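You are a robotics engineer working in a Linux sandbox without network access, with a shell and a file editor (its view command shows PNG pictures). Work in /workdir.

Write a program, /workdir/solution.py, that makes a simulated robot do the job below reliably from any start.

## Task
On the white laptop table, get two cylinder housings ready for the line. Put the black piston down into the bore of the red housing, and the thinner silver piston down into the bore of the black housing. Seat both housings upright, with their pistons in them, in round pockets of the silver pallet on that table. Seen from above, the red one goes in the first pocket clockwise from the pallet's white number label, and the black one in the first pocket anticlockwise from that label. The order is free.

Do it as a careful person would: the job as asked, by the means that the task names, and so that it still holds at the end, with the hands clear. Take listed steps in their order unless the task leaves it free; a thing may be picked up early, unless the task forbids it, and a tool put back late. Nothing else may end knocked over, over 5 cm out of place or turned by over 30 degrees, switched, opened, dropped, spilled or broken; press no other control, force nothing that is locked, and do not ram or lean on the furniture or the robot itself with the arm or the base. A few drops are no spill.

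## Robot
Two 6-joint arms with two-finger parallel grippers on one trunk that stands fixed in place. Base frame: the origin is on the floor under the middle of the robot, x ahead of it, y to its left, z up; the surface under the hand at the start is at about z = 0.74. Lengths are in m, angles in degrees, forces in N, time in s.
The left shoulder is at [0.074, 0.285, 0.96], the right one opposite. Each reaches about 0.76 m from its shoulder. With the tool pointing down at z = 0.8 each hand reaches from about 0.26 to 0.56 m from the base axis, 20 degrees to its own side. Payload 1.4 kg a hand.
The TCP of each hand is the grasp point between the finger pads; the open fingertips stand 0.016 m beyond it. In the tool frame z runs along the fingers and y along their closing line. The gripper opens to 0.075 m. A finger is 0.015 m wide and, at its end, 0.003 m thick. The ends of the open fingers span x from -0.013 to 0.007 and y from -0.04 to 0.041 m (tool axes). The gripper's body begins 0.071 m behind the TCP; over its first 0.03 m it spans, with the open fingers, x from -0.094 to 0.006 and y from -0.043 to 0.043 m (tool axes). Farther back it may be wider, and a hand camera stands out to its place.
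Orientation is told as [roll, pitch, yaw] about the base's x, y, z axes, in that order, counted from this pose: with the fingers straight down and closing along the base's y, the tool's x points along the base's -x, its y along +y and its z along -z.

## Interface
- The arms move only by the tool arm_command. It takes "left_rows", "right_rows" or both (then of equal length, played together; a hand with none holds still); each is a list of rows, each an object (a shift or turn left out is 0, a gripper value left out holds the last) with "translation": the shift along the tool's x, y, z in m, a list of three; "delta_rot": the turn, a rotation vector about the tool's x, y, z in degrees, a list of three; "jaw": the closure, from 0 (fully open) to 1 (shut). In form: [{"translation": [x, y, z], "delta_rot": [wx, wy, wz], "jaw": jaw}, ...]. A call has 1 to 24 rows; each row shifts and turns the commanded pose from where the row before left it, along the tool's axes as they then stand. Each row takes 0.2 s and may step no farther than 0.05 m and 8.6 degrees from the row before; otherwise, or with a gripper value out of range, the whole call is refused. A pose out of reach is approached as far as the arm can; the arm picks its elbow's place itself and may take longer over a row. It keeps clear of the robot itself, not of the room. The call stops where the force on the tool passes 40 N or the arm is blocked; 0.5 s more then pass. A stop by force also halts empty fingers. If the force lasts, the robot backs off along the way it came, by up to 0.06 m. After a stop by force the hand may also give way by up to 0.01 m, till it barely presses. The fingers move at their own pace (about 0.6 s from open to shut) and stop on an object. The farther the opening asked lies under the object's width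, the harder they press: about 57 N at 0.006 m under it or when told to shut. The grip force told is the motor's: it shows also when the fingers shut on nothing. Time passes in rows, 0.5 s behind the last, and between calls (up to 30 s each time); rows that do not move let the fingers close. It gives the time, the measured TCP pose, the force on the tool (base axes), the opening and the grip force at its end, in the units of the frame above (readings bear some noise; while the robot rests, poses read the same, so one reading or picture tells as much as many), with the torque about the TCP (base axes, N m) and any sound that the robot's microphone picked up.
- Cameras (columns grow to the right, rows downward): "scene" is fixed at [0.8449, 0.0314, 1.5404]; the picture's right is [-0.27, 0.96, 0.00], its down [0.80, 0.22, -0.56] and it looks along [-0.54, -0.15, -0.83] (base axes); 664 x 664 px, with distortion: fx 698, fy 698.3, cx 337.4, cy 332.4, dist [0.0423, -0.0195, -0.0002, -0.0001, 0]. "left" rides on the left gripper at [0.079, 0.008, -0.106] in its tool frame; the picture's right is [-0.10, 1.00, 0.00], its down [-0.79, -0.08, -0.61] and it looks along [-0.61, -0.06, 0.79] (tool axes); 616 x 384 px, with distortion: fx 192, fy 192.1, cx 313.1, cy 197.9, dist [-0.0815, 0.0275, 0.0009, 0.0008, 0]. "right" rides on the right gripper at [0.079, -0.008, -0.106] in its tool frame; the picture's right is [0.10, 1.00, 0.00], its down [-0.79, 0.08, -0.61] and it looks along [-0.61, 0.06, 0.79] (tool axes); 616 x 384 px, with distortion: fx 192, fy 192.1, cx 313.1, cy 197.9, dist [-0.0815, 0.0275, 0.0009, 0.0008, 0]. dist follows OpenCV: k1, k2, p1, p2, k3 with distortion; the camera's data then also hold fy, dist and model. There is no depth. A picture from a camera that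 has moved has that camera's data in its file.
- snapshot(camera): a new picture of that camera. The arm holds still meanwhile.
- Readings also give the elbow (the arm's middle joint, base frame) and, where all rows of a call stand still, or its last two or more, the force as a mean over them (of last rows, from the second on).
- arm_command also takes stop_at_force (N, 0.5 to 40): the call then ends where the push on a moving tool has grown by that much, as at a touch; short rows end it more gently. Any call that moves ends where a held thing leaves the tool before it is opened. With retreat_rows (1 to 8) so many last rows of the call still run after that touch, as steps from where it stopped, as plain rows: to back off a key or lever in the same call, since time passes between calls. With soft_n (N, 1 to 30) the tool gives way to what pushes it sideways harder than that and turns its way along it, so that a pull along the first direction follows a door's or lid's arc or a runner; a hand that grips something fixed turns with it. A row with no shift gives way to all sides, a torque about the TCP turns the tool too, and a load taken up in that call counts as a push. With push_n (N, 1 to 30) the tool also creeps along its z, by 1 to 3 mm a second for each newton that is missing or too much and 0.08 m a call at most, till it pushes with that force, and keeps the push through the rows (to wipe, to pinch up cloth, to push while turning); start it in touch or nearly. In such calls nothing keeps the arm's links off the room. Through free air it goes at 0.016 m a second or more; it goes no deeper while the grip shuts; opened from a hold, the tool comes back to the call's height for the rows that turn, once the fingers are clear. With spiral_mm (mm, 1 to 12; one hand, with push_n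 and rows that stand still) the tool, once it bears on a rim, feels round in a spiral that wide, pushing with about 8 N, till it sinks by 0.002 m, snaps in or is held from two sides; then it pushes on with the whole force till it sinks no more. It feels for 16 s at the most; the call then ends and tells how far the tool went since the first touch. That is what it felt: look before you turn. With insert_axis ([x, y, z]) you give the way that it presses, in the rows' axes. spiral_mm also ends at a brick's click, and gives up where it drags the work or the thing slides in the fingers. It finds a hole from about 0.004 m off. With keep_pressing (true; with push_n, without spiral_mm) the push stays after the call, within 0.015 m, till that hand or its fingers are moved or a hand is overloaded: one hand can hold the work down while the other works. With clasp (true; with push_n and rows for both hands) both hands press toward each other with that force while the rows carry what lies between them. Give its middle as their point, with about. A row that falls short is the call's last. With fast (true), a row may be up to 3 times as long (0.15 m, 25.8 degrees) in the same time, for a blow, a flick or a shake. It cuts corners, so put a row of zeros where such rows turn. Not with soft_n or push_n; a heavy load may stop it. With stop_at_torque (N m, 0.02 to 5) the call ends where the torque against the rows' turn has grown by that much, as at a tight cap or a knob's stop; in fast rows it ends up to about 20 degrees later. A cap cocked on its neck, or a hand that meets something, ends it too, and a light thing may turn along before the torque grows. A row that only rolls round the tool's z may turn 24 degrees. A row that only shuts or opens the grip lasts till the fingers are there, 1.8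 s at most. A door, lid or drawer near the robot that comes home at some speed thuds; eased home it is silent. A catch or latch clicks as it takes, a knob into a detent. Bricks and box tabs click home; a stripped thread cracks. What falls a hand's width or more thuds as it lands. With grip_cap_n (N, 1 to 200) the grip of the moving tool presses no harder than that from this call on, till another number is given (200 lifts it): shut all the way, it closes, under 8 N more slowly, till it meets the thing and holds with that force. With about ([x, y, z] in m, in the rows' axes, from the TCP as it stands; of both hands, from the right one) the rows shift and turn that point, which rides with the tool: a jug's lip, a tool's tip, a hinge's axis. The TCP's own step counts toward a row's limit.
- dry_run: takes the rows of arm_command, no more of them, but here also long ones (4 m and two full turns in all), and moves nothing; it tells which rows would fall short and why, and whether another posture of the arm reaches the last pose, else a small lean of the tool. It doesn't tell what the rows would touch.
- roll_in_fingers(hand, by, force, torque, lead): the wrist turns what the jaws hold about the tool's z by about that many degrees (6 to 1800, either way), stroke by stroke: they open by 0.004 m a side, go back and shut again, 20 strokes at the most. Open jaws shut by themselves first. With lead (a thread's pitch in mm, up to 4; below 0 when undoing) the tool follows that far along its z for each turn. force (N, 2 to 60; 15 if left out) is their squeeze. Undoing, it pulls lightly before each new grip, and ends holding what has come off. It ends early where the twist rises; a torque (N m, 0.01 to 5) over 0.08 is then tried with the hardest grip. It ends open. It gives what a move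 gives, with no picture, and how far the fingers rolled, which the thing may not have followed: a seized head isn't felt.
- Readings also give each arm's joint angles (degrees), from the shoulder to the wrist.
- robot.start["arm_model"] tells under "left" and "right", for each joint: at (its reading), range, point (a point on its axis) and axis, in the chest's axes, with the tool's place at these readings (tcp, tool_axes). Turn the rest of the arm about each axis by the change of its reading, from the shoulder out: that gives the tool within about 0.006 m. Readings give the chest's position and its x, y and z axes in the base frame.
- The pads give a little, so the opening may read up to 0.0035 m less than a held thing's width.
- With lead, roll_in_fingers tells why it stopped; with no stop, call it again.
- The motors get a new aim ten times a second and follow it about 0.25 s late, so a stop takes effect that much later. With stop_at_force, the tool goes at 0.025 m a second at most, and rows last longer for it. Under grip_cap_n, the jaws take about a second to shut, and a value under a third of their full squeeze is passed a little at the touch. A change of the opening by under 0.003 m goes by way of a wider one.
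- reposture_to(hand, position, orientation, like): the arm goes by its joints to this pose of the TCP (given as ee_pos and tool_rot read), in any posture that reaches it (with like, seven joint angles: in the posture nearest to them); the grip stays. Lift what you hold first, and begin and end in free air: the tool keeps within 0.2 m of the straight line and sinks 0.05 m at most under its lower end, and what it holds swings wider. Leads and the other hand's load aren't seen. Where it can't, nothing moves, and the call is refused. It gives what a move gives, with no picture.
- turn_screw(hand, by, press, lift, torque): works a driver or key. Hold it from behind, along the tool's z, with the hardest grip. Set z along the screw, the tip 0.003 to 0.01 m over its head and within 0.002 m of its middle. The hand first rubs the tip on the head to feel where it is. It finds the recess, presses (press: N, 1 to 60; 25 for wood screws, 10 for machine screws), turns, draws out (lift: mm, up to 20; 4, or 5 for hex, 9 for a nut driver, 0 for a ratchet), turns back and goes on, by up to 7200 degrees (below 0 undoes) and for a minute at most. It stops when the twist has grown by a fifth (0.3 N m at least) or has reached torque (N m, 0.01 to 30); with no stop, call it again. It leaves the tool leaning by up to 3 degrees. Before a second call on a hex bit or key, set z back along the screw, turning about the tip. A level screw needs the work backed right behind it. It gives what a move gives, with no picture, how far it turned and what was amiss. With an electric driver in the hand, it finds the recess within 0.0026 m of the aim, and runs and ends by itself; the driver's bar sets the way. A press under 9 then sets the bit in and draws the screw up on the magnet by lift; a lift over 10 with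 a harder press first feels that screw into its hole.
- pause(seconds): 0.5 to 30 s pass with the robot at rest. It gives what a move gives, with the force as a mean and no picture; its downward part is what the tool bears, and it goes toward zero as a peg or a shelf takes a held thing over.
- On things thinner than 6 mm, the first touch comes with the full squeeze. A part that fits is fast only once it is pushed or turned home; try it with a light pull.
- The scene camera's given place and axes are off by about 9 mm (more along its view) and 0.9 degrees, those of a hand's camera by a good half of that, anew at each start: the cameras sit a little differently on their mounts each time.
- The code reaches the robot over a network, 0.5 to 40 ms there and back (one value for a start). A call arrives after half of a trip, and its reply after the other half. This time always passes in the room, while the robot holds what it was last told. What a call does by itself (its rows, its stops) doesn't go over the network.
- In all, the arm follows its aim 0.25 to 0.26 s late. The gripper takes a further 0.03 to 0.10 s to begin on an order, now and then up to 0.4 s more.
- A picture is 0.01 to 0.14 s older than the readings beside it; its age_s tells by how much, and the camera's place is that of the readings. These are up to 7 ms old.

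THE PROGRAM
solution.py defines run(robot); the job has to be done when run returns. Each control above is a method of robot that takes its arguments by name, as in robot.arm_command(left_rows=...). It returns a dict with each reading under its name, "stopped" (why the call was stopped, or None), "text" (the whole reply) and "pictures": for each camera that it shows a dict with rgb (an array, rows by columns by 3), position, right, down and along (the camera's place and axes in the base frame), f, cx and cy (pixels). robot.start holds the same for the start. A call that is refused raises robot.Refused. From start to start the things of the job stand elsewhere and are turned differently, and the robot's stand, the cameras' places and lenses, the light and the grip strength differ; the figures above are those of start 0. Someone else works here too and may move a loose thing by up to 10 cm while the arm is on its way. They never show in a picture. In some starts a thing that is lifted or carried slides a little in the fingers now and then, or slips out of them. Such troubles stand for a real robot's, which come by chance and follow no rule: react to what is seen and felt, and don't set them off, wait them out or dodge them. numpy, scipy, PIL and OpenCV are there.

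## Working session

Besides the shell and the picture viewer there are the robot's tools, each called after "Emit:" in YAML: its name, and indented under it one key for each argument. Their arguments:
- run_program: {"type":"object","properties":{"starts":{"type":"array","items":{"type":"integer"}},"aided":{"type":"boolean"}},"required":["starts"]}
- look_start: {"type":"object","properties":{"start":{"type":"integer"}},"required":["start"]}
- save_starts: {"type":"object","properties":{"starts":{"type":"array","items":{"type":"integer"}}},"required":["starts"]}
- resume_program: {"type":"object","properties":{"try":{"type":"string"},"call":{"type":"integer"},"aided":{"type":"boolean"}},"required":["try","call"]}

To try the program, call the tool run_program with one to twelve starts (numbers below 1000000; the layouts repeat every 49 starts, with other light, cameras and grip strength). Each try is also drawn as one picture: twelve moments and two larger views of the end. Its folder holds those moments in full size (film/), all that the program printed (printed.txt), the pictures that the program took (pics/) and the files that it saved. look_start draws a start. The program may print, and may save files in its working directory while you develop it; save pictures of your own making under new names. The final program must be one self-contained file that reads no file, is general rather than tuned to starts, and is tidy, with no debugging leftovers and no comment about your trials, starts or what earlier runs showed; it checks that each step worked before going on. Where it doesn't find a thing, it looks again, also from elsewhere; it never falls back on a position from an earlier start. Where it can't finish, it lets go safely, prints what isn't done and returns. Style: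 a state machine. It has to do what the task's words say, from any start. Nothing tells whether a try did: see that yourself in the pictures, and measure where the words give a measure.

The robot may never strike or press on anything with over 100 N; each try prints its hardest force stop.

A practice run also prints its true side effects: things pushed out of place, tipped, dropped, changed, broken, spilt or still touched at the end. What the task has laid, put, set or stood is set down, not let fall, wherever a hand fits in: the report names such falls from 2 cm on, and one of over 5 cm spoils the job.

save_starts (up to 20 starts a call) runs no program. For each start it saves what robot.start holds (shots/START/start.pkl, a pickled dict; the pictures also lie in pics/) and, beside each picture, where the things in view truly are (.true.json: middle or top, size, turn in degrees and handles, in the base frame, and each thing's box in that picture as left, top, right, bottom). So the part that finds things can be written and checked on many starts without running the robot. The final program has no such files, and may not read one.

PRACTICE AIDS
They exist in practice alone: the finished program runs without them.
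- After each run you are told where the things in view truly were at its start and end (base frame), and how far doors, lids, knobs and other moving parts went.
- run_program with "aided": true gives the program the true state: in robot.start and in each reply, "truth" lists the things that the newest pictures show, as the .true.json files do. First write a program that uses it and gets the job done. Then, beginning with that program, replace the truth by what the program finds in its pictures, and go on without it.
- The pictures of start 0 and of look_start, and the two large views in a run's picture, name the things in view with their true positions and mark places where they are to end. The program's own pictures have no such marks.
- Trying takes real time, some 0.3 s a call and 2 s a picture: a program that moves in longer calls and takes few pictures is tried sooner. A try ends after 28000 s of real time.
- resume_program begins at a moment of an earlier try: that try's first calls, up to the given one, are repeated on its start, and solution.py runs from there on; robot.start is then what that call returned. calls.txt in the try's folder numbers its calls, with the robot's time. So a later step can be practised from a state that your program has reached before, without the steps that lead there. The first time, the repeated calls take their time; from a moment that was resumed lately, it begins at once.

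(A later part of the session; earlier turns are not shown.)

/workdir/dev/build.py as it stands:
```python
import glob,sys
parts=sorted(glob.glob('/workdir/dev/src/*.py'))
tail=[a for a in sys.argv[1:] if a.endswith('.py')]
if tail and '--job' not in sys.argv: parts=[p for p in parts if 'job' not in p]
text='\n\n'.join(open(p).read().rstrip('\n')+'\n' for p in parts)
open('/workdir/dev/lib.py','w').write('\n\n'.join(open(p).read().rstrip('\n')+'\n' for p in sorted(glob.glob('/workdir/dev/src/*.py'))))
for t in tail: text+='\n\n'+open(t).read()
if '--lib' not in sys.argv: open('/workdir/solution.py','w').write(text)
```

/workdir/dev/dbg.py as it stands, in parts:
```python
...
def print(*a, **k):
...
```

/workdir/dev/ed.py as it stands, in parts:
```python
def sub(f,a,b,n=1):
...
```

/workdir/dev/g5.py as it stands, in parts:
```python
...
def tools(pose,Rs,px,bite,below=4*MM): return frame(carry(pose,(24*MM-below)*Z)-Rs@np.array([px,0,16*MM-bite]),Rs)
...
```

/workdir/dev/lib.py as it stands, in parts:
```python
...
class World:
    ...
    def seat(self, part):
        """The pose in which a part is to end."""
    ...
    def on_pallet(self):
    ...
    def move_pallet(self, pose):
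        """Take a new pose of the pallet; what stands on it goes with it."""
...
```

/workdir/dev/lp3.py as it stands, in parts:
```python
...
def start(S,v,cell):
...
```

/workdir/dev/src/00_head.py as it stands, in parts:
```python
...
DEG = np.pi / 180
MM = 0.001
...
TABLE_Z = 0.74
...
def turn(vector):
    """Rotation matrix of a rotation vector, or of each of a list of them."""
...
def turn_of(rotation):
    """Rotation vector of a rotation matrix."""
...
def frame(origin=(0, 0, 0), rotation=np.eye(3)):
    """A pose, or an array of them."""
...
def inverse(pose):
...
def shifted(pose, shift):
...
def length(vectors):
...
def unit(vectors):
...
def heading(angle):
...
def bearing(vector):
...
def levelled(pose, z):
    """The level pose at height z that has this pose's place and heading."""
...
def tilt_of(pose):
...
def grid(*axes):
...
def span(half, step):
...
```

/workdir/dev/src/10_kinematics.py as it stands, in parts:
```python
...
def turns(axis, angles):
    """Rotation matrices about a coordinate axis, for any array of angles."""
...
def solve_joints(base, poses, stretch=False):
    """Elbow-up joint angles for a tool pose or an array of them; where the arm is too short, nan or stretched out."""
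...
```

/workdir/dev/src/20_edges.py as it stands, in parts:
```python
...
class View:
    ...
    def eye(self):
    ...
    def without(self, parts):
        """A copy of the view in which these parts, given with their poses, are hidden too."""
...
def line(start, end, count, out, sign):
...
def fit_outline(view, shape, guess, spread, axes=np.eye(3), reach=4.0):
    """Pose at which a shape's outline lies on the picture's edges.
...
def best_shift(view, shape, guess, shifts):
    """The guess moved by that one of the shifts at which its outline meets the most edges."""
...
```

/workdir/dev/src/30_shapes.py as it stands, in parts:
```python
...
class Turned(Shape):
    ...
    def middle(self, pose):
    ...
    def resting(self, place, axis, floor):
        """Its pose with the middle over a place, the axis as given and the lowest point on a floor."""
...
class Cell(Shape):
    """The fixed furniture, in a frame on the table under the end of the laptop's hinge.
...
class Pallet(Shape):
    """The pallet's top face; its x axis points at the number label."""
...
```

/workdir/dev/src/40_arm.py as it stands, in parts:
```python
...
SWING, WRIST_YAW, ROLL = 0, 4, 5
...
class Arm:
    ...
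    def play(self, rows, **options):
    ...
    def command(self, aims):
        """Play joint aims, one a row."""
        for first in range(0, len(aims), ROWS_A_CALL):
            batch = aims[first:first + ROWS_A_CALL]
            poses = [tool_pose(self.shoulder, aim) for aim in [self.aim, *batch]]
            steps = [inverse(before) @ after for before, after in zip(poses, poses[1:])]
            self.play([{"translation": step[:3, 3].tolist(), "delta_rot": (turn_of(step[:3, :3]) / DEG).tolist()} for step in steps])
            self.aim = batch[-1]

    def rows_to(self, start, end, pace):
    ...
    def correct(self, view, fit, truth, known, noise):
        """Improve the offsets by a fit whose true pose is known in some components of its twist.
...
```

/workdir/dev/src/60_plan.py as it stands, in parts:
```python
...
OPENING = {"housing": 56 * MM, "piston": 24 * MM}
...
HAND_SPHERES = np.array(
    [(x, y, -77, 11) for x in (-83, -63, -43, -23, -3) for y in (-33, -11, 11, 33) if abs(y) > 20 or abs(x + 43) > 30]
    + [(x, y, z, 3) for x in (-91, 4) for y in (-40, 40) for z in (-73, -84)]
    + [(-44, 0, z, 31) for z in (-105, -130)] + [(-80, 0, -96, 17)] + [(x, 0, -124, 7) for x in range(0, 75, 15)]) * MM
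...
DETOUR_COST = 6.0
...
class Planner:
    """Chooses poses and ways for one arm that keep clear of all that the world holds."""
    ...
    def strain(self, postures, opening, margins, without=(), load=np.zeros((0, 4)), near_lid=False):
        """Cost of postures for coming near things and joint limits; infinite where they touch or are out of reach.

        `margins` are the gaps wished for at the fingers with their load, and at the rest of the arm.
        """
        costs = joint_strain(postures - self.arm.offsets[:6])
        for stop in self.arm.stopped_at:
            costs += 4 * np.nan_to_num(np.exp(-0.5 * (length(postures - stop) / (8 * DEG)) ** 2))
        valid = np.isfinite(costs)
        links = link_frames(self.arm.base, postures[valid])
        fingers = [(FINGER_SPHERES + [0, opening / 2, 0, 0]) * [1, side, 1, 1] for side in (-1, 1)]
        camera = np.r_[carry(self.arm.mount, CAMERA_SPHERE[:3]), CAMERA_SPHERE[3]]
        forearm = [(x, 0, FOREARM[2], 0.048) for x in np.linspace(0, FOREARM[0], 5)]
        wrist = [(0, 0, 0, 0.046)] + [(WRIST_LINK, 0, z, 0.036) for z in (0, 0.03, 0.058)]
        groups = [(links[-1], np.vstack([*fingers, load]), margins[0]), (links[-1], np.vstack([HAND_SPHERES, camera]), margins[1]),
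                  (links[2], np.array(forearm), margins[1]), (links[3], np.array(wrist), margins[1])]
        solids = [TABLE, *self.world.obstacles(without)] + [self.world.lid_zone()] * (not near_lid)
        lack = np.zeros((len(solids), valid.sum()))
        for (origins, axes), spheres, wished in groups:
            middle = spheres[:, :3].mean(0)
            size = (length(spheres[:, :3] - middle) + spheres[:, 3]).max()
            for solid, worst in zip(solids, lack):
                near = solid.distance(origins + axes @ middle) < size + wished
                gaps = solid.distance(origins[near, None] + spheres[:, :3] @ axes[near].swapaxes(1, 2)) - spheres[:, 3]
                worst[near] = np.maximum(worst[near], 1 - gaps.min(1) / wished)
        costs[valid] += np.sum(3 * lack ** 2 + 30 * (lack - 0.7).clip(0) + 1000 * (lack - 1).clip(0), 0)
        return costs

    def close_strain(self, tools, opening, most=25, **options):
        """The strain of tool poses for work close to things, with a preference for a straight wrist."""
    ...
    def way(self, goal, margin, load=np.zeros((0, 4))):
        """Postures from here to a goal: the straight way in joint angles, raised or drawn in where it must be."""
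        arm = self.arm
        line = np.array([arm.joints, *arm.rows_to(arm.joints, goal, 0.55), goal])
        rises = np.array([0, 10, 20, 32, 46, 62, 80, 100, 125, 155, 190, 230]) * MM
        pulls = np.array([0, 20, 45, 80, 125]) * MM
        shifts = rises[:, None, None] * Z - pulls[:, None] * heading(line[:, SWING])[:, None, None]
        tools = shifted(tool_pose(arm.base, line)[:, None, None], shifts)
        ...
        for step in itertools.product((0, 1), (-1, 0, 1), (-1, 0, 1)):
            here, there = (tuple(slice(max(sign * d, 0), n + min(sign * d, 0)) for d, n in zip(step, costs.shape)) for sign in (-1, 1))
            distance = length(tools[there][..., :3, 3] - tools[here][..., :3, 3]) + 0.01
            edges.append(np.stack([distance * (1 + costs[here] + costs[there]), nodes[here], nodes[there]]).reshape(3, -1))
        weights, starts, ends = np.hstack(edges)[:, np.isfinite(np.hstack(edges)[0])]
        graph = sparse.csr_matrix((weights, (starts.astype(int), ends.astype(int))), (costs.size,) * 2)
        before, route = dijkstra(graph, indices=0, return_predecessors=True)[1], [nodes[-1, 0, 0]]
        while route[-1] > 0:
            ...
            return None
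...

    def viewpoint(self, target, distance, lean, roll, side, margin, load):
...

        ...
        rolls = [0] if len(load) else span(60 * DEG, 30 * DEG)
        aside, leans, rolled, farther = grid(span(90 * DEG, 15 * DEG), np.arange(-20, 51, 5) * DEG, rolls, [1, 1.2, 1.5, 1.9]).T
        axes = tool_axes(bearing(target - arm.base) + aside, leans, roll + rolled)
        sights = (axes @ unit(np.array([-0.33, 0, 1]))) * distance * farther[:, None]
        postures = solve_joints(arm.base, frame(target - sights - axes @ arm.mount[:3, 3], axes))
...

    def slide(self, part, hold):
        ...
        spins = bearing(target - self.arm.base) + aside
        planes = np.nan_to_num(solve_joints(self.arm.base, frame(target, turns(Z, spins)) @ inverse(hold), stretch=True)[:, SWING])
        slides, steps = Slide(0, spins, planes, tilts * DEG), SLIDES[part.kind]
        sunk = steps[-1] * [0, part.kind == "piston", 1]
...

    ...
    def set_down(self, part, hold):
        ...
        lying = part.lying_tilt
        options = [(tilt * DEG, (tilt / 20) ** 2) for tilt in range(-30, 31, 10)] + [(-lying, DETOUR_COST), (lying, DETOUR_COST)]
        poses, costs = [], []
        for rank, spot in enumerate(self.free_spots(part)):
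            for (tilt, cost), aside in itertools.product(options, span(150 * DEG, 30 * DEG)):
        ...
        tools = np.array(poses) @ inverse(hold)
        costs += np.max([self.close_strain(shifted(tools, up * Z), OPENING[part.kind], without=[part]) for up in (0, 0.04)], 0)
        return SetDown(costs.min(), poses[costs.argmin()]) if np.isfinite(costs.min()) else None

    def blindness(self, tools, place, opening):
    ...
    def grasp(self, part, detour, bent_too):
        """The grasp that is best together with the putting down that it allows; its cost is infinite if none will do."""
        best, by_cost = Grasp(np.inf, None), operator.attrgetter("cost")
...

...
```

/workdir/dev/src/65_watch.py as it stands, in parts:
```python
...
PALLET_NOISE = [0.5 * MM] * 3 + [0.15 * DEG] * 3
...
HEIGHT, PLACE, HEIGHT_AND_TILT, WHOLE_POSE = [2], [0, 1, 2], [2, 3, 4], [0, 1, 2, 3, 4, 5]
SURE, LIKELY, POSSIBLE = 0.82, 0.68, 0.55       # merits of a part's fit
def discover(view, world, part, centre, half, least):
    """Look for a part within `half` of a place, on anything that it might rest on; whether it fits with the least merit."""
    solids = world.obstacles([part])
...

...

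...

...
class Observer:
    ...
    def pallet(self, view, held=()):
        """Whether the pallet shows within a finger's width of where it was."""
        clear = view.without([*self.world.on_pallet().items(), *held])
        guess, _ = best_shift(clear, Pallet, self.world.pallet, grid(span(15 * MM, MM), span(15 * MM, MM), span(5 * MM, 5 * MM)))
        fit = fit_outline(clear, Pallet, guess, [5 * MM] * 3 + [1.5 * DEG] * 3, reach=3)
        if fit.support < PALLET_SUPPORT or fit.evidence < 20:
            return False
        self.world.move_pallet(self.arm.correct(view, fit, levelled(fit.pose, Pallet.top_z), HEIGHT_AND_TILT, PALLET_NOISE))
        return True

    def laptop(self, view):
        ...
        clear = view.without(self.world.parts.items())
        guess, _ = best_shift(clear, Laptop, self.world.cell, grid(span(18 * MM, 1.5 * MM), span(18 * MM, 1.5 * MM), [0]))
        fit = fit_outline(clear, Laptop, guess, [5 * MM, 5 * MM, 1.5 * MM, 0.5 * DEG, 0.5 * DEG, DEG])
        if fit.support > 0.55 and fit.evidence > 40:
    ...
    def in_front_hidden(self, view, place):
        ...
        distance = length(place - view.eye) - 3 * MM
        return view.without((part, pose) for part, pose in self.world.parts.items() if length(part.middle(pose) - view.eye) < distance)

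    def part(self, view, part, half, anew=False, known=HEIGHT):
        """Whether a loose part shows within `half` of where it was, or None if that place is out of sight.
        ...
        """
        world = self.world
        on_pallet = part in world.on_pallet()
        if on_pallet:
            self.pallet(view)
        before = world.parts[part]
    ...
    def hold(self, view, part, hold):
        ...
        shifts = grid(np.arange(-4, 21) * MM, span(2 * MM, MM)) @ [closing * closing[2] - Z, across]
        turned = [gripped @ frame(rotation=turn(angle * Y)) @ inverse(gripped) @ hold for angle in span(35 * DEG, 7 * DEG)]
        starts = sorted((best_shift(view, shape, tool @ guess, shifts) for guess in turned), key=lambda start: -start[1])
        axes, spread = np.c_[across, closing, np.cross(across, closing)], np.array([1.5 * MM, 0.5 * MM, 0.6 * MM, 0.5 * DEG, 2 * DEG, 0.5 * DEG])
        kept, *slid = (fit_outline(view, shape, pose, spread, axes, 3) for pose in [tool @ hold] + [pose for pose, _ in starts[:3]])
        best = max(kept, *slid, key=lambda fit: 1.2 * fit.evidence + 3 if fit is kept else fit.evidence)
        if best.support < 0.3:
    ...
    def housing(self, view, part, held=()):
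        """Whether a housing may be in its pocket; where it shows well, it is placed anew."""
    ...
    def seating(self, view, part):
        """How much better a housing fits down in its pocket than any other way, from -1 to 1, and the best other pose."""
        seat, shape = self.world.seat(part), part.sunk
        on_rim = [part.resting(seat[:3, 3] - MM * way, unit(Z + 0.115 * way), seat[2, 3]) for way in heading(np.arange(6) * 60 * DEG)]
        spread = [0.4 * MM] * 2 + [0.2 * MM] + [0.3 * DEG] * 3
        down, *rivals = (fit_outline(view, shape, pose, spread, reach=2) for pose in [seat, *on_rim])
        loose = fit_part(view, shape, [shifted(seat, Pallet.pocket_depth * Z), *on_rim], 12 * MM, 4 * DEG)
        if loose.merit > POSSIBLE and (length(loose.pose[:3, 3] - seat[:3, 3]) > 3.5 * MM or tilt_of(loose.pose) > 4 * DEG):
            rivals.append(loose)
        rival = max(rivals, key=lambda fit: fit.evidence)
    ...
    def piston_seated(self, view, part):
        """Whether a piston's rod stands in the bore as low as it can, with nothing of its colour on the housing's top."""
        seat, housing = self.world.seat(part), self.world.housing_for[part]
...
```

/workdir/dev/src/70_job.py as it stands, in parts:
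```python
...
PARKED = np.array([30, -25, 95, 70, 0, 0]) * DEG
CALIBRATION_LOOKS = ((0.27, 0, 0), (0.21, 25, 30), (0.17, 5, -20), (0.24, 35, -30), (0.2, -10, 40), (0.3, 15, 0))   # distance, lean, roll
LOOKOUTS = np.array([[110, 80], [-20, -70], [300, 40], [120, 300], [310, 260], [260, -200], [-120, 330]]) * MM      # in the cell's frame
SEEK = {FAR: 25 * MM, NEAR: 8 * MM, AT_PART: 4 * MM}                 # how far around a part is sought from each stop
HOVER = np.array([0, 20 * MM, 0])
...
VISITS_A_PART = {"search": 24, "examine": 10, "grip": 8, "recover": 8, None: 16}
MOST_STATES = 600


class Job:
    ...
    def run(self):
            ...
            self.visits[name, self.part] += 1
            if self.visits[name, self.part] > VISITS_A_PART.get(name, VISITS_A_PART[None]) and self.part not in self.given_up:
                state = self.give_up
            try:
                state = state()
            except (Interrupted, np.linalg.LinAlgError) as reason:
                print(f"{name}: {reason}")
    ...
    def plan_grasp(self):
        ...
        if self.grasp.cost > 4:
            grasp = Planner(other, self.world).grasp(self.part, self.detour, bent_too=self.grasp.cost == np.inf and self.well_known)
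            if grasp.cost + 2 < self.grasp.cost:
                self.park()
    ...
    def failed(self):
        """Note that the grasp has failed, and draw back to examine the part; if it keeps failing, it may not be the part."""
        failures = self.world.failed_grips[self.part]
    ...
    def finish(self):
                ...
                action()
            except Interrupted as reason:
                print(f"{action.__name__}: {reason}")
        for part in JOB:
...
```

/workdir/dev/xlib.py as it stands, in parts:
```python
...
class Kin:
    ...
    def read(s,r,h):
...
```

```bash
cd /workdir/dev; sed -n 135,187p src/20_edges.py; echo ......; sed -n 168,186p src/30_shapes.py; echo ......; cat src/50_find.py
```

```text
    best = (np.arange(len(pixels)), merit.argmax(1))
    bend = np.minimum((before - 2 * peak + after)[best], -1e-9)
    found = merit[best] > 0
    return found * (offsets[best[1]] + 0.25 * (before - after)[best] / bend), found * height[best]


@dataclass
class Fit:
    pose: np.ndarray
    covariance: np.ndarray      # of a twist of the pose
    support: float              # share of the visible samples that lie on an edge
    seen: float                 # share of the samples that are visible
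    evidence: float             # samples on an edge, beyond what chance would give
    merit: float = 0.0          # of a part's fit: about 1 where the part shows as clearly as it usually does


def fit_outline(view, shape, guess, spread, axes=np.eye(3), reach=4.0):
    """Pose at which a shape's outline lies on the picture's edges.

    `spread` says how far the pose may be from the guess, along and about `axes`.
    """
    light = view.light @ shape.channel
    basis = block_diag(axes, axes, 1)
    prior = basis @ np.diag(np.r_[spread, BLEED_SPREAD] ** -2.0) @ basis.T
    pose = guess
    for reach in (reach, reach, 0.5 * reach + 0.75, 1.5, 1.5, 1.5):
        edges = shape.outline(carry(inverse(pose), view.eye))
        points, pixels, normals = in_picture(view, edges, pose)
        offsets, steps = nearest_steps(light, pixels, normals, edges[:, 9], reach)
        visible = view.shows(pixels)
        trust = visible * steps ** 2 / (steps ** 2 + shape.faint ** 2)
        moves = np.array([axis + 0 * points for axis in np.eye(3)] + [np.cross(axis, points - pose[:3, 3]) for axis in np.eye(3)])
        slopes = np.c_[np.sum((view.project(points + 1e-5 * moves) - pixels) * normals, -1).T / 1e-5, np.sign(steps)]
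        change, pull = np.zeros(7), prior @ np.r_[twist_between(pose, guess), shape.bleed]
        for tolerance in np.array([1, 0.5, 0.25, 0.25, 0.25]) * reach:
            weights = trust / (1 + ((offsets - slopes @ change) / tolerance) ** 2)
            information = slopes.T @ (slopes * weights[:, None]) / 0.5 ** 2 + prior
            change = np.linalg.solve(information, slopes.T @ (weights * offsets) / 0.5 ** 2 + pull)
        pose = twisted(pose, change[:6])
    found, count = weights.sum(), visible.sum()
    return Fit(pose, np.linalg.inv(information)[:6, :6], found / max(count, 1), visible.mean(), found - CHANCE * count)


def best_shift(view, shape, guess, shifts):
    """The guess moved by that one of the shifts at which its outline meets the most edges."""
    image = view.smoothed(tuple(shape.channel))
    edges = shape.outline(carry(inverse(guess), view.eye))
    points, _, normals = in_picture(view, edges, guess)
    pixels = view.project(points + shifts[:, None])
    steps = sample(image, pixels + normals) - sample(image, pixels - normals)
    steps = np.where(edges[:, 9] == 0, 0.5 * np.abs(steps), steps * edges[:, 9])
    scores = np.sum((np.tanh(steps / (3 * shape.faint)) - CHANCE) * view.shows(pixels), 1)
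    return shifted(guess, shifts[scores.argmax()]), scores.max()
......
@dataclass
class RodEnd(Shape):
    """What shows of a piston that is down in its bore."""
    piston: Turned
    channel, faint = np.float32([0.7, 0.2, 0.1]), 4.0

    def outline(self, eye):
        radius, _, top = ROD
        sign = -1 if self.piston.shiny else 1
        end = ring(radius, top, 20, sign)
        sides = [heading(bearing(eye) + side * 90 * DEG) for side in (-1, 1)]
        return np.vstack([end[end[:, 6:9] @ eye < 0]]
                         + [line(radius * out + top * Z, radius * out + (top - 6 * MM) * Z, 3, out, sign) for out in sides])


class Cell(Shape):
    """The fixed furniture, in a frame on the table under the end of the laptop's hinge.

    x runs along the hinge away from the laptop, y toward the front of the keyboard.
......
# ---------------------------------------------------------------- finding things

def level_picture(view, image, centre, half, step, z):
    """The picture as it would look from straight above for things at height z, and what of it shows."""
    offsets = span(half, step)
    places = np.stack(np.broadcast_arrays(centre[0] + offsets, centre[1] + offsets[:, None], z), -1)
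    pixels = view.project(places)
    return sample(image, pixels), view.shows(pixels, 1), places


def match_pattern(level, places, pattern, yaw_step):
    """The level pose at which a square pattern, turned about its middle, best matches a level picture."""
    middle, matches = len(pattern) // 2, []
    for yaw in np.arange(0, 360, yaw_step):
        turning = cv2.getRotationMatrix2D((middle, middle), -float(yaw), 1)
        scores = cv2.matchTemplate(level, cv2.warpAffine(pattern, turning, pattern.shape[:2]), cv2.TM_CCORR)
        _, score, _, (column, row) = cv2.minMaxLoc(scores)
        matches.append((score, yaw, row + middle, column + middle))
    _, yaw, row, column = max(matches)
    return frame(places[row, column], turn(yaw * DEG * Z))


def fine_detail(image):
    return np.clip(image - cv2.medianBlur(cv2.medianBlur(image, 5), 5), -0.12, 0.12)


def pallet_pattern(step):
    x, y = np.meshgrid(*[span(0.09, step / 3)] * 2)
    pocket = np.hypot(np.abs(x) - Pallet.pocket[0], np.abs(y) - Pallet.pocket[1]) - 21 * MM
    shade = -0.35 * np.exp(np.minimum(pocket, 0) / (3 * MM)) * (pocket < 0)
    shade -= 0.4 * (np.hypot(np.abs(x) - 11 * MM, np.abs(y) - 72.5 * MM) < 4 * MM) + 0.8 * (np.hypot(x, y) < 3 * MM)
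    across, along = np.abs(x - 48.7 * MM), np.abs(y - 2 * MM)
    shade += 0.35 * ((across < 7.7 * MM) & (along < 25 * MM)) - 0.8 * ((across < 3 * MM) & (along < 21 * MM))
    shade = cv2.blur(shade.astype(np.float32), (3, 3))[::3, ::3]
    return cv2.GaussianBlur(fine_detail(np.ascontiguousarray(shade)), (0, 0), 0.7)


def search_pallet(view, centre, half, z=Pallet.top_z):
    """Fit of the pallet's pockets, screws and label where they match best within `half` of a place."""
    step = 2 * MM
    grey = cv2.GaussianBlur(view.rgb @ GREY, (0, 0), 0.6)
    level, shown, places = level_picture(view, grey, centre, half + 0.09, step, z)
    guess = match_pattern(fine_detail(np.log(level + 15)) * shown, places, pallet_pattern(step), 4)
    pose = fit_outline(view, Pallet, guess, [0.02] * 3 + [0.1] * 3, reach=6).pose
    pose = max((pose, pose @ frame(rotation=turn(np.pi * Z))), key=lambda pose: lettering(view, pose))
    return fit_outline(view, Pallet, pose, [0.01] * 3 + [0.05] * 3, reach=2.5)


def lettering(view, pose):
    """How much the brightness changes along the line on which this pose of the pallet has its label."""
    pixels = view.project(carry(pose, grid(48.7 * MM + span(2 * MM, MM), 2 * MM + span(20 * MM, MM), [0])))
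    grey = sample(view.rgb @ GREY, pixels)[view.shows(pixels)]
    return np.std(np.log(grey + 15)) if len(grey) > 20 else 0.1


def search_cell(view):
    """Fit of the laptop, the paper and the table's edges, starting from the green lead and the dark laptop."""
    step, half = 5 * MM, 0.4
    level, shown, places = level_picture(view, np.log(view.rgb + 10), 0.35 * X, 0.45 + half, step, TABLE_Z + 8 * MM)
    green = cv2.GaussianBlur((level @ np.float32([-0.5, 1, -0.5]) - 0.15).clip(0, 0.3), (0, 0), 1)
    detail = np.tanh(3 * (level @ GREY - cv2.GaussianBlur(level @ GREY, (0, 0), 4)))
    middle = int(round(half / step))
    lead, laptop = np.zeros((2, 2 * middle + 1, 2 * middle + 1), np.float32)
    drawn = [np.round((points - Cell.work_middle[:2]) / step + middle).astype(np.int32) for points in (Cell.lead, Cell.laptop)]
    cv2.polylines(lead, drawn[:1], False, 30.0, 2)
    cv2.fillConvexPoly(laptop, drawn[1], -1.0)
    pattern = np.dstack([lead, laptop - cv2.GaussianBlur(laptop, (0, 0), 4)])
    guess = match_pattern(np.dstack([green, detail]) * shown[..., None], places, pattern, 2)
    guesses = [levelled(guess @ frame(-Cell.work_middle @ turn(-yaw * Z), turn(yaw * Z)), TABLE_Z) for yaw in span(3 * DEG, DEG)]
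    shifts = grid(span(0.024, 2 * MM), span(0.024, 2 * MM), span(0.012, 0.012))
    starts = [best_shift(view, Cell, guess, shifts)[0] for guess in guesses]
    fits = [fit_outline(view, Cell, start, [0.008] * 3 + [0.7 * DEG] * 3, reach=reach) for start in starts for reach in (3, 7)]
    return max(fits, key=lambda fit: fit.support)


def striking_places(view, part, centre, half, floor):
    """Places where something of the part's colour and size stands out from its surroundings, best first."""
    step, around = 2 * MM, part.radius + 16 * MM
    image = cv2.GaussianBlur(view.rgb, (0, 0), 0.6)
    level, shown, places = level_picture(view, image, centre, half + around, step, floor + 10 * MM)
    background = cv2.medianBlur(level.astype(np.uint8), 2 * int(around / step) + 5)
    change = np.log((level + 15) / (background + np.float32(15))) * shown[..., None]
    red, green, dark = change[..., 0] - change[..., 1], change[..., 1] - change[..., 2], -change.max(-1)
    if part.shiny:
        other = np.uint8((red > 0.2) | (green > 0.15) | (dark > 1.0) | ~shown)
        other = cv2.dilate(cv2.morphologyEx(other, cv2.MORPH_OPEN, np.ones((2, 2), np.uint8)), np.ones((5, 5), np.uint8))
        signal = 5 * np.abs(change @ GREY).clip(0, 0.2) * (1 - other)
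    else:
        signal = (red if part.colour == "red" else dark).clip(0, 1)
    score = cv2.GaussianBlur(signal, (0, 0), 0.5 * part.radius / step)
    peaks = (score == cv2.dilate(score, np.ones((9, 9), np.uint8))) & (score > 0.1) & shown
    return places[peaks][np.argsort(-score[peaks])]


def painted(view, part, pose):
    """The pixels in and around a part's outline, and the shade that the part would give each."""
    faces = [(shade, view.project(carry(pose, corners)).clip(-20, view.size + 20))
             for shade, corners in part.faces(carry(inverse(pose), view.eye))]
    corners, margin = np.vstack([corners for _, corners in faces]), np.clip(3 * MM * view.scale(pose[:3, 3]), 2.5, 12)
    low = np.floor(corners.min(0) - margin - 1)
    columns, rows = np.ceil(corners.max(0) + margin + 1 - low).astype(int).tolist()
    canvas = np.zeros((4 * rows, 4 * columns, 2), np.float32)
    for shade, corners in faces:
        cv2.fillConvexPoly(canvas, cv2.convexHull(np.int32(4 * (corners - low) + 2)), (shade, 1))
    shades, covered = cv2.split(cv2.GaussianBlur(cv2.resize(canvas, (columns, rows), interpolation=cv2.INTER_AREA), (0, 0), 0.7))
    pixels = low + np.dstack(np.meshgrid(np.arange(columns), np.arange(rows)))
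    used = (cv2.distanceTransform(np.uint8(covered < 0.5), cv2.DIST_L2, 3) <= margin) & view.shows(pixels, 1)
    return pixels[used], shades[used]


def likeness(view, part, pose):
    """How well the picture's brightness and redness agree with those of the part at this pose, up to 1."""
    pixels, shades = painted(view, part, pose)
    if len(pixels) < 20:
        return 0.0
    seen = np.log(sample(view.rgb, pixels) + 10) @ np.c_[GREY, X - Y]
    expected = np.outer(shades, (1, -1.1) if part.colour == "red" else (1, 0))
    trend = np.c_[np.ones(len(pixels)), (pixels - pixels.mean(0)) * part.shiny]
    seen, expected = (values - trend @ np.linalg.lstsq(trend, values, rcond=None)[0] for values in (seen, expected))
    return 2 * np.sum(seen * expected) / max(np.sum(seen ** 2 + expected ** 2), 1e-9)


def fit_part(view, part, guesses, half, tilt=2 * DEG, rise=4 * MM):
    """The best fit of a part within `half` of any of these poses."""
    starts = []
    for guess in guesses:
        steps = span(half, max(half / 16, 1 / view.scale(guess[:3, 3])))
        starts.append(best_shift(view, part, guess, grid(steps, steps, [0])))
    by_edges = [pose for pose, _ in sorted(starts, key=lambda start: -start[1])]
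    by_shades = sorted(by_edges[6:], key=lambda pose: -likeness(view, part, pose))
    spread = [5 * MM, 5 * MM, rise, tilt, tilt, tilt]
    fits = [fit_outline(view, part, pose, spread, reach=2.5) for pose in by_edges[:6] + by_shades[:3]]
    for fit in fits:
        fit.merit = min(1, fit.seen / 0.6) * (likeness(view, part, fit.pose) + fit.support) / part.clarity
    return max(fits, key=lambda fit: fit.merit)


def fit_resting(view, part, places, half, floor):
    """The part near any of these places: upright, unless it fits clearly better lying or leaning."""
    axes = part.resting_axes()
    upright = fit_part(view, part, [part.resting(place, axes[0], floor) for place in places], half)
    places = [part.middle(upright.pose), *places[:3]]
    poses = [part.resting(place, axis, floor) for place in places for axis in axes[1:]]
    other = fit_part(view, part, poses, min(half, 12 * MM), 8 * DEG)
    other.merit -= 0.06 if part.colour in ("red", "black") else 0.15
    return max(upright, other, key=lambda fit: fit.merit)


def end_for_end(part, pose):
    return pose @ frame(part.height * Z, turn(np.pi * X))


def right_way_up(view, part, pose):
    """A housing's pose or the same turned end for end, as the end that shows tells; None if neither end shows."""
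    facing, averted = sorted((pose, end_for_end(part, pose)),
                             key=lambda end: angle_between(end[:3, 2], view.eye - part.middle(end)))
    face = np.vstack([ring(size * MM, part.height, 2 * size, 0)[:, :3] for size in range(2, 17, 2)])
    pixels = view.project(carry(facing, face))
    slant = angle_between(facing[:3, 2], view.eye - carry(facing, part.height * Z))
    if view.shows(pixels).mean() < 0.7 or slant > 68 * DEG:
        return None
    relief = np.std(np.log(sample(view.smoothed(tuple(part.channel)), pixels)[view.shows(pixels)] + 10))
    return facing if relief > 0.13 else averted


def search_part(view, part, centre, half, floor, possible):
    """The best fit of a part on a floor within `half` of a place, among places that `possible` allows, or None."""
    places = list(itertools.islice(filter(possible, striking_places(view, part, centre, half, floor)), 40))
    return fit_resting(part.undisturbed(view, centre), part, places, 16 * MM, floor) if places else None
```

```bash
cd /workdir/dev; cat > /tmp/e.py <<'EOF'
from ed import *
sub('20_edges.py','''        moves = np.array([axis + 0 * points for axis in np.eye(3)] + [np.cross(axis, points - pose[:3, 3]) for axis in np.eye(3)])
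''','''        moves = np.array([axis + 0 * points for axis in (X, Y, Z)]
                         + [np.cross(axis, points - pose[:3, 3]) for axis in (X, Y, Z)])
''')
sub('30_shapes.py','''        sides = [heading(bearing(eye) + side * 90 * DEG) for side in (-1, 1)]
        return np.vstack([end[end[:, 6:9] @ eye < 0]]
                         + [line(radius * out + top * Z, radius * out + (top - 6 * MM) * Z, 3, out, sign) for out in sides])
''','''        sides = [line(radius * out + top * Z, radius * out + (top - 6 * MM) * Z, 3, out, sign)
                 for out in heading(bearing(eye) + np.array([-90, 90]) * DEG)]
        return np.vstack([end[end[:, 6:9] @ eye < 0], *sides])
''')
sub('40_arm.py','''            self.play([{"translation": step[:3, 3].tolist(), "delta_rot": (turn_of(step[:3, :3]) / DEG).tolist()} for step in steps])
''','''            self.play([{"translation": step[:3, 3].tolist(), "delta_rot": (turn_of(step[:3, :3]) / DEG).tolist()}
                       for step in steps])
''')
sub('50_find.py','''    drawn = [np.round((points - Cell.work_middle[:2]) / step + middle).astype(np.int32) for points in (Cell.lead, Cell.laptop)]
''','''    drawn = [np.int32(np.round((points - Cell.work_middle[:2]) / step + middle)) for points in (Cell.lead, Cell.laptop)]
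''')
sub('50_find.py','''    guesses = [levelled(guess @ frame(-Cell.work_middle @ turn(-yaw * Z), turn(yaw * Z)), TABLE_Z) for yaw in span(3 * DEG, DEG)]
''','''    guesses = [levelled(guess @ frame(rotation=turn(yaw * Z)) @ frame(-Cell.work_middle), TABLE_Z)
               for yaw in span(3 * DEG, DEG)]
''')
sub('50_find.py','''    fits = [fit_outline(view, Cell, start, [0.008] * 3 + [0.7 * DEG] * 3, reach=reach) for start in starts for reach in (3, 7)]
''','''    spread = [0.008] * 3 + [0.7 * DEG] * 3
    fits = [fit_outline(view, Cell, start, spread, reach=reach) for start in starts for reach in (3, 7)]
''')
sub('50_find.py','''        other = cv2.dilate(cv2.morphologyEx(other, cv2.MORPH_OPEN, np.ones((2, 2), np.uint8)), np.ones((5, 5), np.uint8))
''','''        other = cv2.morphologyEx(other, cv2.MORPH_OPEN, np.ones((2, 2), np.uint8))
        other = cv2.dilate(other, np.ones((5, 5), np.uint8))
''')
sub('50_find.py','''    shades, covered = cv2.split(cv2.GaussianBlur(cv2.resize(canvas, (columns, rows), interpolation=cv2.INTER_AREA), (0, 0), 0.7))
''','''    canvas = cv2.resize(canvas, (columns, rows), interpolation=cv2.INTER_AREA)
    shades, covered = cv2.split(cv2.GaussianBlur(canvas, (0, 0), 0.7))
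''')
sub('60_plan.py','''        groups = [(links[-1], np.vstack([*fingers, load]), margins[0]), (links[-1], np.vstack([HAND_SPHERES, camera]), margins[1]),
''','''        groups = [(links[-1], np.vstack([*fingers, load]), margins[0]),
                  (links[-1], np.vstack([HAND_SPHERES, camera]), margins[1]),
''')
sub('60_plan.py','''            here, there = (tuple(slice(max(sign * d, 0), n + min(sign * d, 0)) for d, n in zip(step, costs.shape)) for sign in (-1, 1))
            distance = length(tools[there][..., :3, 3] - tools[here][..., :3, 3]) + 0.01
            edges.append(np.stack([distance * (1 + costs[here] + costs[there]), nodes[here], nodes[there]]).reshape(3, -1))
''','''            here, there = (tuple(slice(max(sign * d, 0), n + min(sign * d, 0)) for d, n in zip(step, costs.shape))
                           for sign in (-1, 1))
            distance = length(tools[there][..., :3, 3] - tools[here][..., :3, 3]) + 0.01
            weight = distance * (1 + costs[here] + costs[there])
            edges.append(np.stack([weight, nodes[here], nodes[there]]).reshape(3, -1))
''')
sub('60_plan.py','''        aside, leans, rolled, farther = grid(span(90 * DEG, 15 * DEG), np.arange(-20, 51, 5) * DEG, rolls, [1, 1.2, 1.5, 1.9]).T
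''','''        aside, leans, rolled, farther = grid(span(90 * DEG, 15 * DEG), np.arange(-20, 51, 5) * DEG, rolls,
                                             [1, 1.2, 1.5, 1.9]).T
''')
sub('60_plan.py','''        planes = np.nan_to_num(solve_joints(self.arm.base, frame(target, turns(Z, spins)) @ inverse(hold), stretch=True)[:, SWING])
''','''        upright = solve_joints(self.arm.base, frame(target, turns(Z, spins)) @ inverse(hold), stretch=True)
        planes = np.nan_to_num(upright[:, SWING])
''')
sub('60_plan.py','''        options = [(tilt * DEG, (tilt / 20) ** 2) for tilt in range(-30, 31, 10)] + [(-lying, DETOUR_COST), (lying, DETOUR_COST)]
''','''        options = [(tilt * DEG, (tilt / 20) ** 2) for tilt in range(-30, 31, 10)]
        options += [(-lying, DETOUR_COST), (lying, DETOUR_COST)]
''')
sub('60_plan.py','''        costs += np.max([self.close_strain(shifted(tools, up * Z), OPENING[part.kind], without=[part]) for up in (0, 0.04)], 0)
''','''        costs += np.max([self.close_strain(shifted(tools, up * Z), OPENING[part.kind], without=[part])
                         for up in (0, 0.04)], 0)
''')
sub('60_plan.py','''"""The grasp that is best together with the putting down that it allows; its cost is infinite if none will do."""''',
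 '''"""The grasp that is best together with the putting down that it allows; of infinite cost if none will do."""''')
sub('65_watch.py','''"""Look for a part within `half` of a place, on anything that it might rest on; whether it fits with the least merit."""''',
 '''"""Look for a part within `half` of a place, on all that it might rest on; whether it has the least merit."""''')
sub('65_watch.py','''        guess, _ = best_shift(clear, Pallet, self.world.pallet, grid(span(15 * MM, MM), span(15 * MM, MM), span(5 * MM, 5 * MM)))
''','''        shifts = grid(span(15 * MM, MM), span(15 * MM, MM), span(5 * MM, 5 * MM))
        guess, _ = best_shift(clear, Pallet, self.world.pallet, shifts)
''')
sub('65_watch.py','''        self.world.move_pallet(self.arm.correct(view, fit, levelled(fit.pose, Pallet.top_z), HEIGHT_AND_TILT, PALLET_NOISE))
''','''        level = levelled(fit.pose, Pallet.top_z)
        self.world.move_pallet(self.arm.correct(view, fit, level, HEIGHT_AND_TILT, PALLET_NOISE))
''')
sub('65_watch.py','''        guess, _ = best_shift(clear, Laptop, self.world.cell, grid(span(18 * MM, 1.5 * MM), span(18 * MM, 1.5 * MM), [0]))
''','''        steps = span(18 * MM, 1.5 * MM)
        guess, _ = best_shift(clear, Laptop, self.world.cell, grid(steps, steps, [0]))
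''')
sub('65_watch.py','''        return view.without((part, pose) for part, pose in self.world.parts.items() if length(part.middle(pose) - view.eye) < distance)
''','''        return view.without((part, pose) for part, pose in self.world.parts.items()
                            if length(part.middle(pose) - view.eye) < distance)
''')
sub('65_watch.py','''        world = self.world
        for other, pose in list(world.parts.items()):
            if other != part and other not in world.on_pallet() and length(pose[:3, 3] - world.parts[part][:3, 3]) < 0.12:
''','''        world, place = self.world, self.world.parts[part][:3, 3]
        for other, pose in list(world.parts.items()):
            if other != part and other not in world.on_pallet() and length(pose[:3, 3] - place) < 0.12:
''')
sub('65_watch.py','''        turned = [gripped @ frame(rotation=turn(angle * Y)) @ inverse(gripped) @ hold for angle in span(35 * DEG, 7 * DEG)]
        starts = sorted((best_shift(view, shape, tool @ guess, shifts) for guess in turned), key=lambda start: -start[1])
        axes, spread = np.c_[across, closing, np.cross(across, closing)], np.array([1.5 * MM, 0.5 * MM, 0.6 * MM, 0.5 * DEG, 2 * DEG, 0.5 * DEG])
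        kept, *slid = (fit_outline(view, shape, pose, spread, axes, 3) for pose in [tool @ hold] + [pose for pose, _ in starts[:3]])
''','''        turned = tool @ gripped @ frame(rotation=turns(Y, span(35 * DEG, 7 * DEG))) @ inverse(gripped) @ hold
        starts = sorted((best_shift(view, shape, guess, shifts) for guess in turned), key=lambda start: -start[1])
        guesses = [tool @ hold] + [pose for pose, _ in starts[:3]]
        axes = np.c_[across, closing, np.cross(across, closing)]
        spread = np.array([1.5 * MM, 0.5 * MM, 0.6 * MM, 0.5 * DEG, 2 * DEG, 0.5 * DEG])
        kept, *slid = (fit_outline(view, shape, guess, spread, axes, 3) for guess in guesses)
''')
sub('65_watch.py','''"""How much better a housing fits down in its pocket than any other way, from -1 to 1, and the best other pose."""''',
 '''"""How much better a housing fits down in its pocket than otherwise, from -1 to 1, and the best other pose."""''')
sub('65_watch.py','''        on_rim = [part.resting(seat[:3, 3] - MM * way, unit(Z + 0.115 * way), seat[2, 3]) for way in heading(np.arange(6) * 60 * DEG)]
''','''        on_rim = [part.resting(seat[:3, 3] - MM * way, unit(Z + 0.115 * way), seat[2, 3])
                  for way in heading(np.arange(6) * 60 * DEG)]
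''')
sub('65_watch.py','''        if loose.merit > POSSIBLE and (length(loose.pose[:3, 3] - seat[:3, 3]) > 3.5 * MM or tilt_of(loose.pose) > 4 * DEG):
''','''        off_seat = length(loose.pose[:3, 3] - seat[:3, 3]) > 3.5 * MM or tilt_of(loose.pose) > 4 * DEG
        if off_seat and loose.merit > POSSIBLE:
''')
sub('65_watch.py','''"""Whether a piston's rod stands in the bore as low as it can, with nothing of its colour on the housing's top."""''',
 '''"""Whether a piston's rod is as low in the bore as it can be, with nothing of its colour on the housing."""''')
sub('70_job.py','''CALIBRATION_LOOKS = ((0.27, 0, 0), (0.21, 25, 30), (0.17, 5, -20), (0.24, 35, -30), (0.2, -10, 40), (0.3, 15, 0))   # distance, lean, roll
LOOKOUTS = np.array([[110, 80], [-20, -70], [300, 40], [120, 300], [310, 260], [260, -200], [-120, 330]]) * MM      # in the cell's frame
''','''# The distance, lean and roll of each look at the pallet.
CALIBRATION_LOOKS = ((0.27, 0, 0), (0.21, 25, 30), (0.17, 5, -20), (0.24, 35, -30), (0.2, -10, 40), (0.3, 15, 0))
# Places in the cell's frame; the views of them together cover the table.
LOOKOUTS = np.array([[110, 80], [-20, -70], [300, 40], [120, 300], [310, 260], [260, -200], [-120, 330]]) * MM
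''')
sub('70_job.py','''MOST_STATES = 600
''','''MOST_STATES = 600
TROUBLES = (Interrupted, ValueError, cv2.error)                      # a move cut short, or a fit that breaks down
''')
sub('70_job.py','''            if self.visits[name, self.part] > VISITS_A_PART.get(name, VISITS_A_PART[None]) and self.part not in self.given_up:
''','''            too_often = self.visits[name, self.part] > VISITS_A_PART.get(name, VISITS_A_PART[None])
            if too_often and self.part not in self.given_up:
''')
sub('70_job.py','except (Interrupted, np.linalg.LinAlgError) as reason:','except TROUBLES as reason:')
sub('70_job.py','''            except Interrupted as reason:
                print(f"{action''','''            except TROUBLES as reason:
                print(f"{action''')
sub('70_job.py','''            grasp = Planner(other, self.world).grasp(self.part, self.detour, bent_too=self.grasp.cost == np.inf and self.well_known)
''','''            last_hope = self.grasp.cost == np.inf and self.well_known
            grasp = Planner(other, self.world).grasp(self.part, self.detour, bent_too=last_hope)
''')
sub('70_job.py','''"""Note that the grasp has failed, and draw back to examine the part; if it keeps failing, it may not be the part."""''',
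 '''"""Note that the grasp has failed and draw back to examine the part; if it keeps failing, to search anew."""''')
EOF
PYTHONPATH=.:$PYTHONPATH python /tmp/e.py; grep -n "def turns" -A8 src/10_kinematics.py; python build.py; python lint.py; awk 'length>120 {print FILENAME":"FNR": "length": "$0}' src/*.py; cat dbg.py
```

```text
18:def turns(axis, angles):
19-    """Rotation matrices about a coordinate axis, for any array of angles."""
20-    skew = np.cross(np.eye(3), axis)
21-    angles = np.asarray(angles)[..., None, None]
22-    return np.eye(3) + np.sin(angles) * skew + (1 - np.cos(angles)) * (skew @ skew)
23-
24-
25-def link_frames(base, joints):
26-    """(origin, axes) of the six joints and of the tool; joints may be an array of postures."""
undefined set()
unused ['__str__']
attrs {'clip', 'min', 'pop', 'norm', 'reposture_to', '__name__', 'flat', 'any', 'reshape', 'suppress', 'normal', 'inv', 'argmin', 'T', 'default_rng', 'as_rotvec', 'svd', 'sort', 'uniform', 'discard', 'ravel', 'sum', 'choice', 'snapshot', 'items', 'intersection', 'astype', 'as_euler', 'mean', 'tolist', 'get', 'argmax', 'append', 'Refused', 'solve', 'issuperset', 'add', 'swapaxes', 'max', 'as_matrix', 'lstsq', 'reduce', 'arm_command'}
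lines 2199 long 0
# ---- debugging tail
import pickle, time
np.set_printoptions(precision=1, suppress=True, linewidth=200)
LOG, TEXT, CUR = [], open('log.txt', 'w'), dict(t=0, truth=None, job=None, state='')
def say(*a): print(*a, file=TEXT, flush=True)
import builtins
def print(*a, **k):
    builtins.print(*a, **k)
    if 'file' not in k: builtins.print('    PRINT', *a, file=TEXT, flush=True)
def truth_of(p):
    ts = CUR['truth'] or []
    get = lambda n: [t for t in ts if t['name'].startswith(n)]
    c = get({'black housing': 'small-bore housing', 'black piston': 'large piston', 'silver piston': 'small piston'}.get(str(p), 'large-bore housing'))
    k = get('fourth pocket' if p in (RED_HOUSING, BLACK_PISTON) else 'second pocket')
    if not c or not k: return ''
    t = min(c, key=lambda t: length(np.subtract(t['centre'], k[0]['top'])))
    return f"TRUE {(np.subtract(t['centre'], k[0]['top']) / MM).round()} t{t['tilt']}"
def keep(view, kind, **more):
    J = CUR['job']
    LOG.append(dict(k='look', n=sum(e['k'] == 'look' for e in LOG), kind=kind, state=CUR['state'], part=str(J.part), rgb=view.rgb.astype(np.uint8), t=CUR['t'],
                    view={k: x for k, x in vars(view).items() if k not in ('rgb', 'light', 'smoothed')}, parts={str(p): x for p, x in J.world.parts.items()},
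                    pallet=J.world.pallet, cell=J.world.cell, hold=J.hold, truth=CUR['truth'], placed=[str(p) for p in J.world.placed], **more))
    say('    look', LOG[-1]['n'], kind)
class Spy:
    def __init__(s, robot): s.r = robot; s.start = robot.start; s.Refused = robot.Refused; s.calls = 0
    def __getattr__(s, name):
        def call(**k):
            r = getattr(s.r, name)(**k); s.calls += 1
            CUR['t'] = r.get('time_s', CUR['t']); CUR['truth'] = r.get('truth', CUR['truth']); CUR['reply'] = r
            if name == 'reposture_to' and CUR['state'] != 'survey': say('    anchored', r['stopped'])
            if name == 'arm_command':
                side = 'left' if 'left_rows' in k else 'right'
                LOG.append(dict(k='cmd', call=s.calls, state=CUR['state'], rows=len(k[side + '_rows']), t=CUR['t'], f=r[side + '_contact_force'], pos=r[side + '_ee_pos'], w=r[side + '_width']))
                if r['stopped'] or 'out of reach' in r['text'] or 'sound' in r['text']: say('    STOP/SOUND', r['stopped'], [l for l in r['text'].split('\n') if 'reach' in l or 'sound' in l], r[side + '_contact_force'])
            return r
        return call
def wrap(cls, name, after=None, before=None):
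    f = getattr(cls, name)
    def g(self, *a, **k):
        b = before and before(self, *a, **k)
        r = f(self, *a, **k)
        if after: after(r, b, self, *a, **k)
        return r
    g.__name__ = name; setattr(cls, name, g)
wrap(Arm, 'look', lambda v, b, A: keep(v, A.side, read=A.read, width=A.width, mount=A.mount, offsets=A.offsets, tool=A.tool, doubt=A.doubt.copy(), shoulder=A.shoulder))
wrap(Job, 'scene_view', lambda v, b, J: keep(v, 'scene'))
def state_before(J, name):
    if name == 'land': say(f'    finger height {finger_height(J.hold)/MM:.1f}')
    CUR['state'] = name; say(f"{CUR['t']:6.1f} c{J.robot.calls} {name} {J.part} {J.arm.side[0]} w{J.arm.width/MM:.1f} q{(J.arm.read/DEG).round()} cpu{time.process_time():.0f}")
    if name == 'approach':
        T = J.grasp.tool(J.part, J.world.parts[J.part]); ax = J.world.parts[J.part][:3, 2]
        say(f'    grasp cost {J.grasp.cost:.1f} lean {lean_of(ax@T[:3,:3])/DEG:.0f} skew {np.arcsin(ax@T[:3,1])/DEG:.0f} far {(J.grasp.stops[0]-J.grasp.stops[2])[:3,3]/MM} at {J.world.parts[J.part][:3,3]/MM} tilt {tilt_of(J.world.parts[J.part])/DEG:.0f}')
    if name == 'grip': say('    grasp error (tool)', (J.arm.tool[:3, 3] - J.grasp.tool(J.part, J.world.parts[J.part])[:3, 3]) @ J.arm.tool[:3, :3] / MM)
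    if name == 'land': say(f'    slide cost {J.step.cost:.1f} tilt {J.step.tilt/DEG:.0f} off', off(J), 'droop', J.arm.droop / DEG)
def off(J):
    u = heading(J.step.plane); return np.array([u, np.cross(Z, u), Z]) @ ((J.arm.tool @ J.hold)[:3, 3] - J.planner.entry(J.part)) / MM
for n in 'survey choose calibrate find_pallet search examine approach grip lift carry align land slide inspect put_aside recover give_up finish'.split():
    wrap(Job, n, before=functools.partial(state_before, name=n))
wrap(Job, 'press', lambda r, b, J, *a: say('    pressed to', off(J), CUR['reply'][J.arm.side + '_contact_force']))
def travelled(r, b, A, postures, pace, frozen=(), in_air=True):
    e = length((tool_pose(A.base, postures[-1]) - A.tool)[:3, 3]) / MM
    LOG.append(dict(k='travel', state=CUR['state'], in_air=in_air, short=e, res=postures[-1] - A.joints, q=A.read, droop=A.droop))
    if in_air and e > 8: say(f'    short by {e:.0f}', (postures[-1] - A.joints) / DEG)
wrap(Arm, 'travel', travelled)
wrap(Arm, 'nudge', None, lambda A, *a: say('    before nudge', off(CUR['job'])))
wrap(Arm, 'find_mount', lambda r, b, A, v: say('    mount', r, A.mount[:3, 3] / MM))
wrap(Arm, 'correct', lambda r, b, A, v, fit, truth, known, noise: say(f'    correct sup {fit.support:.2f} ev {fit.evidence:.0f} dev', (twist_between(fit.pose, truth) * np.r_[[1e3] * 3, [57.3] * 3])[known], 'offs', A.offsets * np.r_[[57.3] * 6, 1e3, 1e3]))
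wrap(Observer, 'pallet', lambda r, b, O, *a: say('    pallet', r, 'moved', (twist_between(b, O.world.pallet) * np.r_[[1e3] * 3, [57.3] * 3])[[0, 1, 5]]), lambda O, *a: O.world.pallet)
wrap(Observer, 'part', lambda r, b, O, v, p, *a, **k: say('    part', r, 'moved', (O.world.parts[p][:3, 3] - b[:3, 3]) / MM, f'tilt {tilt_of(O.world.parts[p])/DEG:.0f}'), lambda O, v, p, *a, **k: O.world.parts[p])
wrap(Observer, 'hold', lambda r, b, O, v, p, h: say('    hold', r[:3, 3] / MM, f'lean {lean_of(r[:3,2])/DEG:.1f} change', (r[:3, 3] - h[:3, 3]) / MM, f'{(lean_of(r[:3,2])-lean_of(h[:3,2]))/DEG:.1f}', 'KEPT' if r is h else '', f'est {((O.arm.tool@r@frame(.5*p.height*Z))[:3,3]-O.world.seat(O.world.housing_for.get(p,p))[:3,3])/MM} t{tilt_of(O.arm.tool@r)/DEG:.0f}' if CUR['state'] == 'align' else '', truth_of(p) if CUR['state'] == 'align' else ''))
wrap(Observer, 'seating', lambda r, b, O, v, p: say(f'    seating {r[0]:.2f}', truth_of(p)))
wrap(Observer, 'housing', lambda r, b, O, v, p, *a: say('    housing', r, (O.world.parts[p][:3, 3] - O.world.seat(p)[:3, 3]) / MM, f'tilt {tilt_of(O.world.parts[p])/DEG:.1f}'))
wrap(Observer, 'piston_seated', lambda r, b, O, v, p: say('    piston', r, CUR['shift'], truth_of(p)))
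def spy_fn(name, after):
    f = globals()[name]
    def g(*a, **k):
        r = f(*a, **k); after(r, *a, **k); return r
    globals()[name] = g
spy_fn('best_shift', lambda r, v, sh, g, s: isinstance(sh, RodEnd) and CUR.update(shift=((r[0][:3, 3] - g[:3, 3]) / MM, round(float(r[1]), 1))))
spy_fn('fit_part', lambda r, v, p, g, *a, **k: CUR['state'] not in ('survey', 'search') and say(f'      fit {p} x{len(g)}', r and f'merit {r.merit:.2f} sup {r.support:.2f} seen {r.seen:.2f} ev {r.evidence:.0f} z {r.pose[2,3]/MM:.1f} tilt {tilt_of(r.pose)/DEG:.1f}'))
spy_fn('search_part', lambda r, v, p, c, h, fl, *a: r and r.merit > .5 and say(f'      search {p} floor {fl:.3f} merit {r.merit:.2f} sup {r.support:.2f}', r.pose[:3, 3] / MM, round(tilt_of(r.pose) / DEG)))
wrap(Observer, 'laptop', lambda r, b, O, v: say('    laptop moved', (twist_between(b, O.world.cell) * np.r_[[1e3] * 3, [57.3] * 3])[[0, 1, 5]]), lambda O, v: O.world.cell)
spy_fn('discover', lambda r, v, W, p, *a: say('    discover', p, r, r and W.parts[p][:3, 3] / MM, r and round(tilt_of(W.parts[p]) / DEG)))
spy_fn('search_pallet', lambda r, *a: say(f'    search_pallet {r.support:.2f}', r.pose[:3, 3] / MM, round(bearing(r.pose[:3, 0]) / DEG)))
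def run(robot):
    J = CUR['job'] = Job(Spy(robot))
    try: J.run()
    except Exception:
        import traceback; say(traceback.format_exc()); raise
    finally: pickle.dump(LOG, open('log.pkl', 'wb'))
```

```bash
cd /workdir/dev; cp -r src bak/src_027; python build.py dbg.py --job; python -c "import ast;ast.parse(open('/workdir/solution.py').read())"; cat brief.sh flow.sh
```

```text
#!/bin/bash
# brief.sh run [from] [to] : states and outcomes only
grep -v -E "^    (look|correct|pallet True|mount|search_pallet)|^      fit" /workdir/runs/$1/log.txt | sed -n "${2:-1},${3:-400}p" | sed -E 's/ cpu[0-9]+//; s/ +/ /g' | cut -c1-130
#!/bin/bash
# flow.sh run from_t to_t : compact state flow
grep -E "^ *[0-9.]+ c[0-9]+|seating|discover|PRINT|STOP|part False|pallet False|housing False|piston False" /workdir/runs/$1/log.txt | awk -v a=${2:-0} -v b=${3:-99999} '/^ *[0-9.]+ c[0-9]+/{t=$1} t>=a&&t<=b' | sed -E 's/ cpu[0-9]+//; s/ +/ /g; s/ w[0-9.]+ q.*//; s/^ //; s/\.[0-9] c[0-9]+ / /; s/housing/h/g; s/piston/p/g; s/black /b/g; s/silver /s/g; s/red /r/g; s/False False False/no/; s/moved.*//; s/\[ +/[/; s/discover [a-z]+/disc/' | awk '{printf "%s|", $0} END{print ""}'
```

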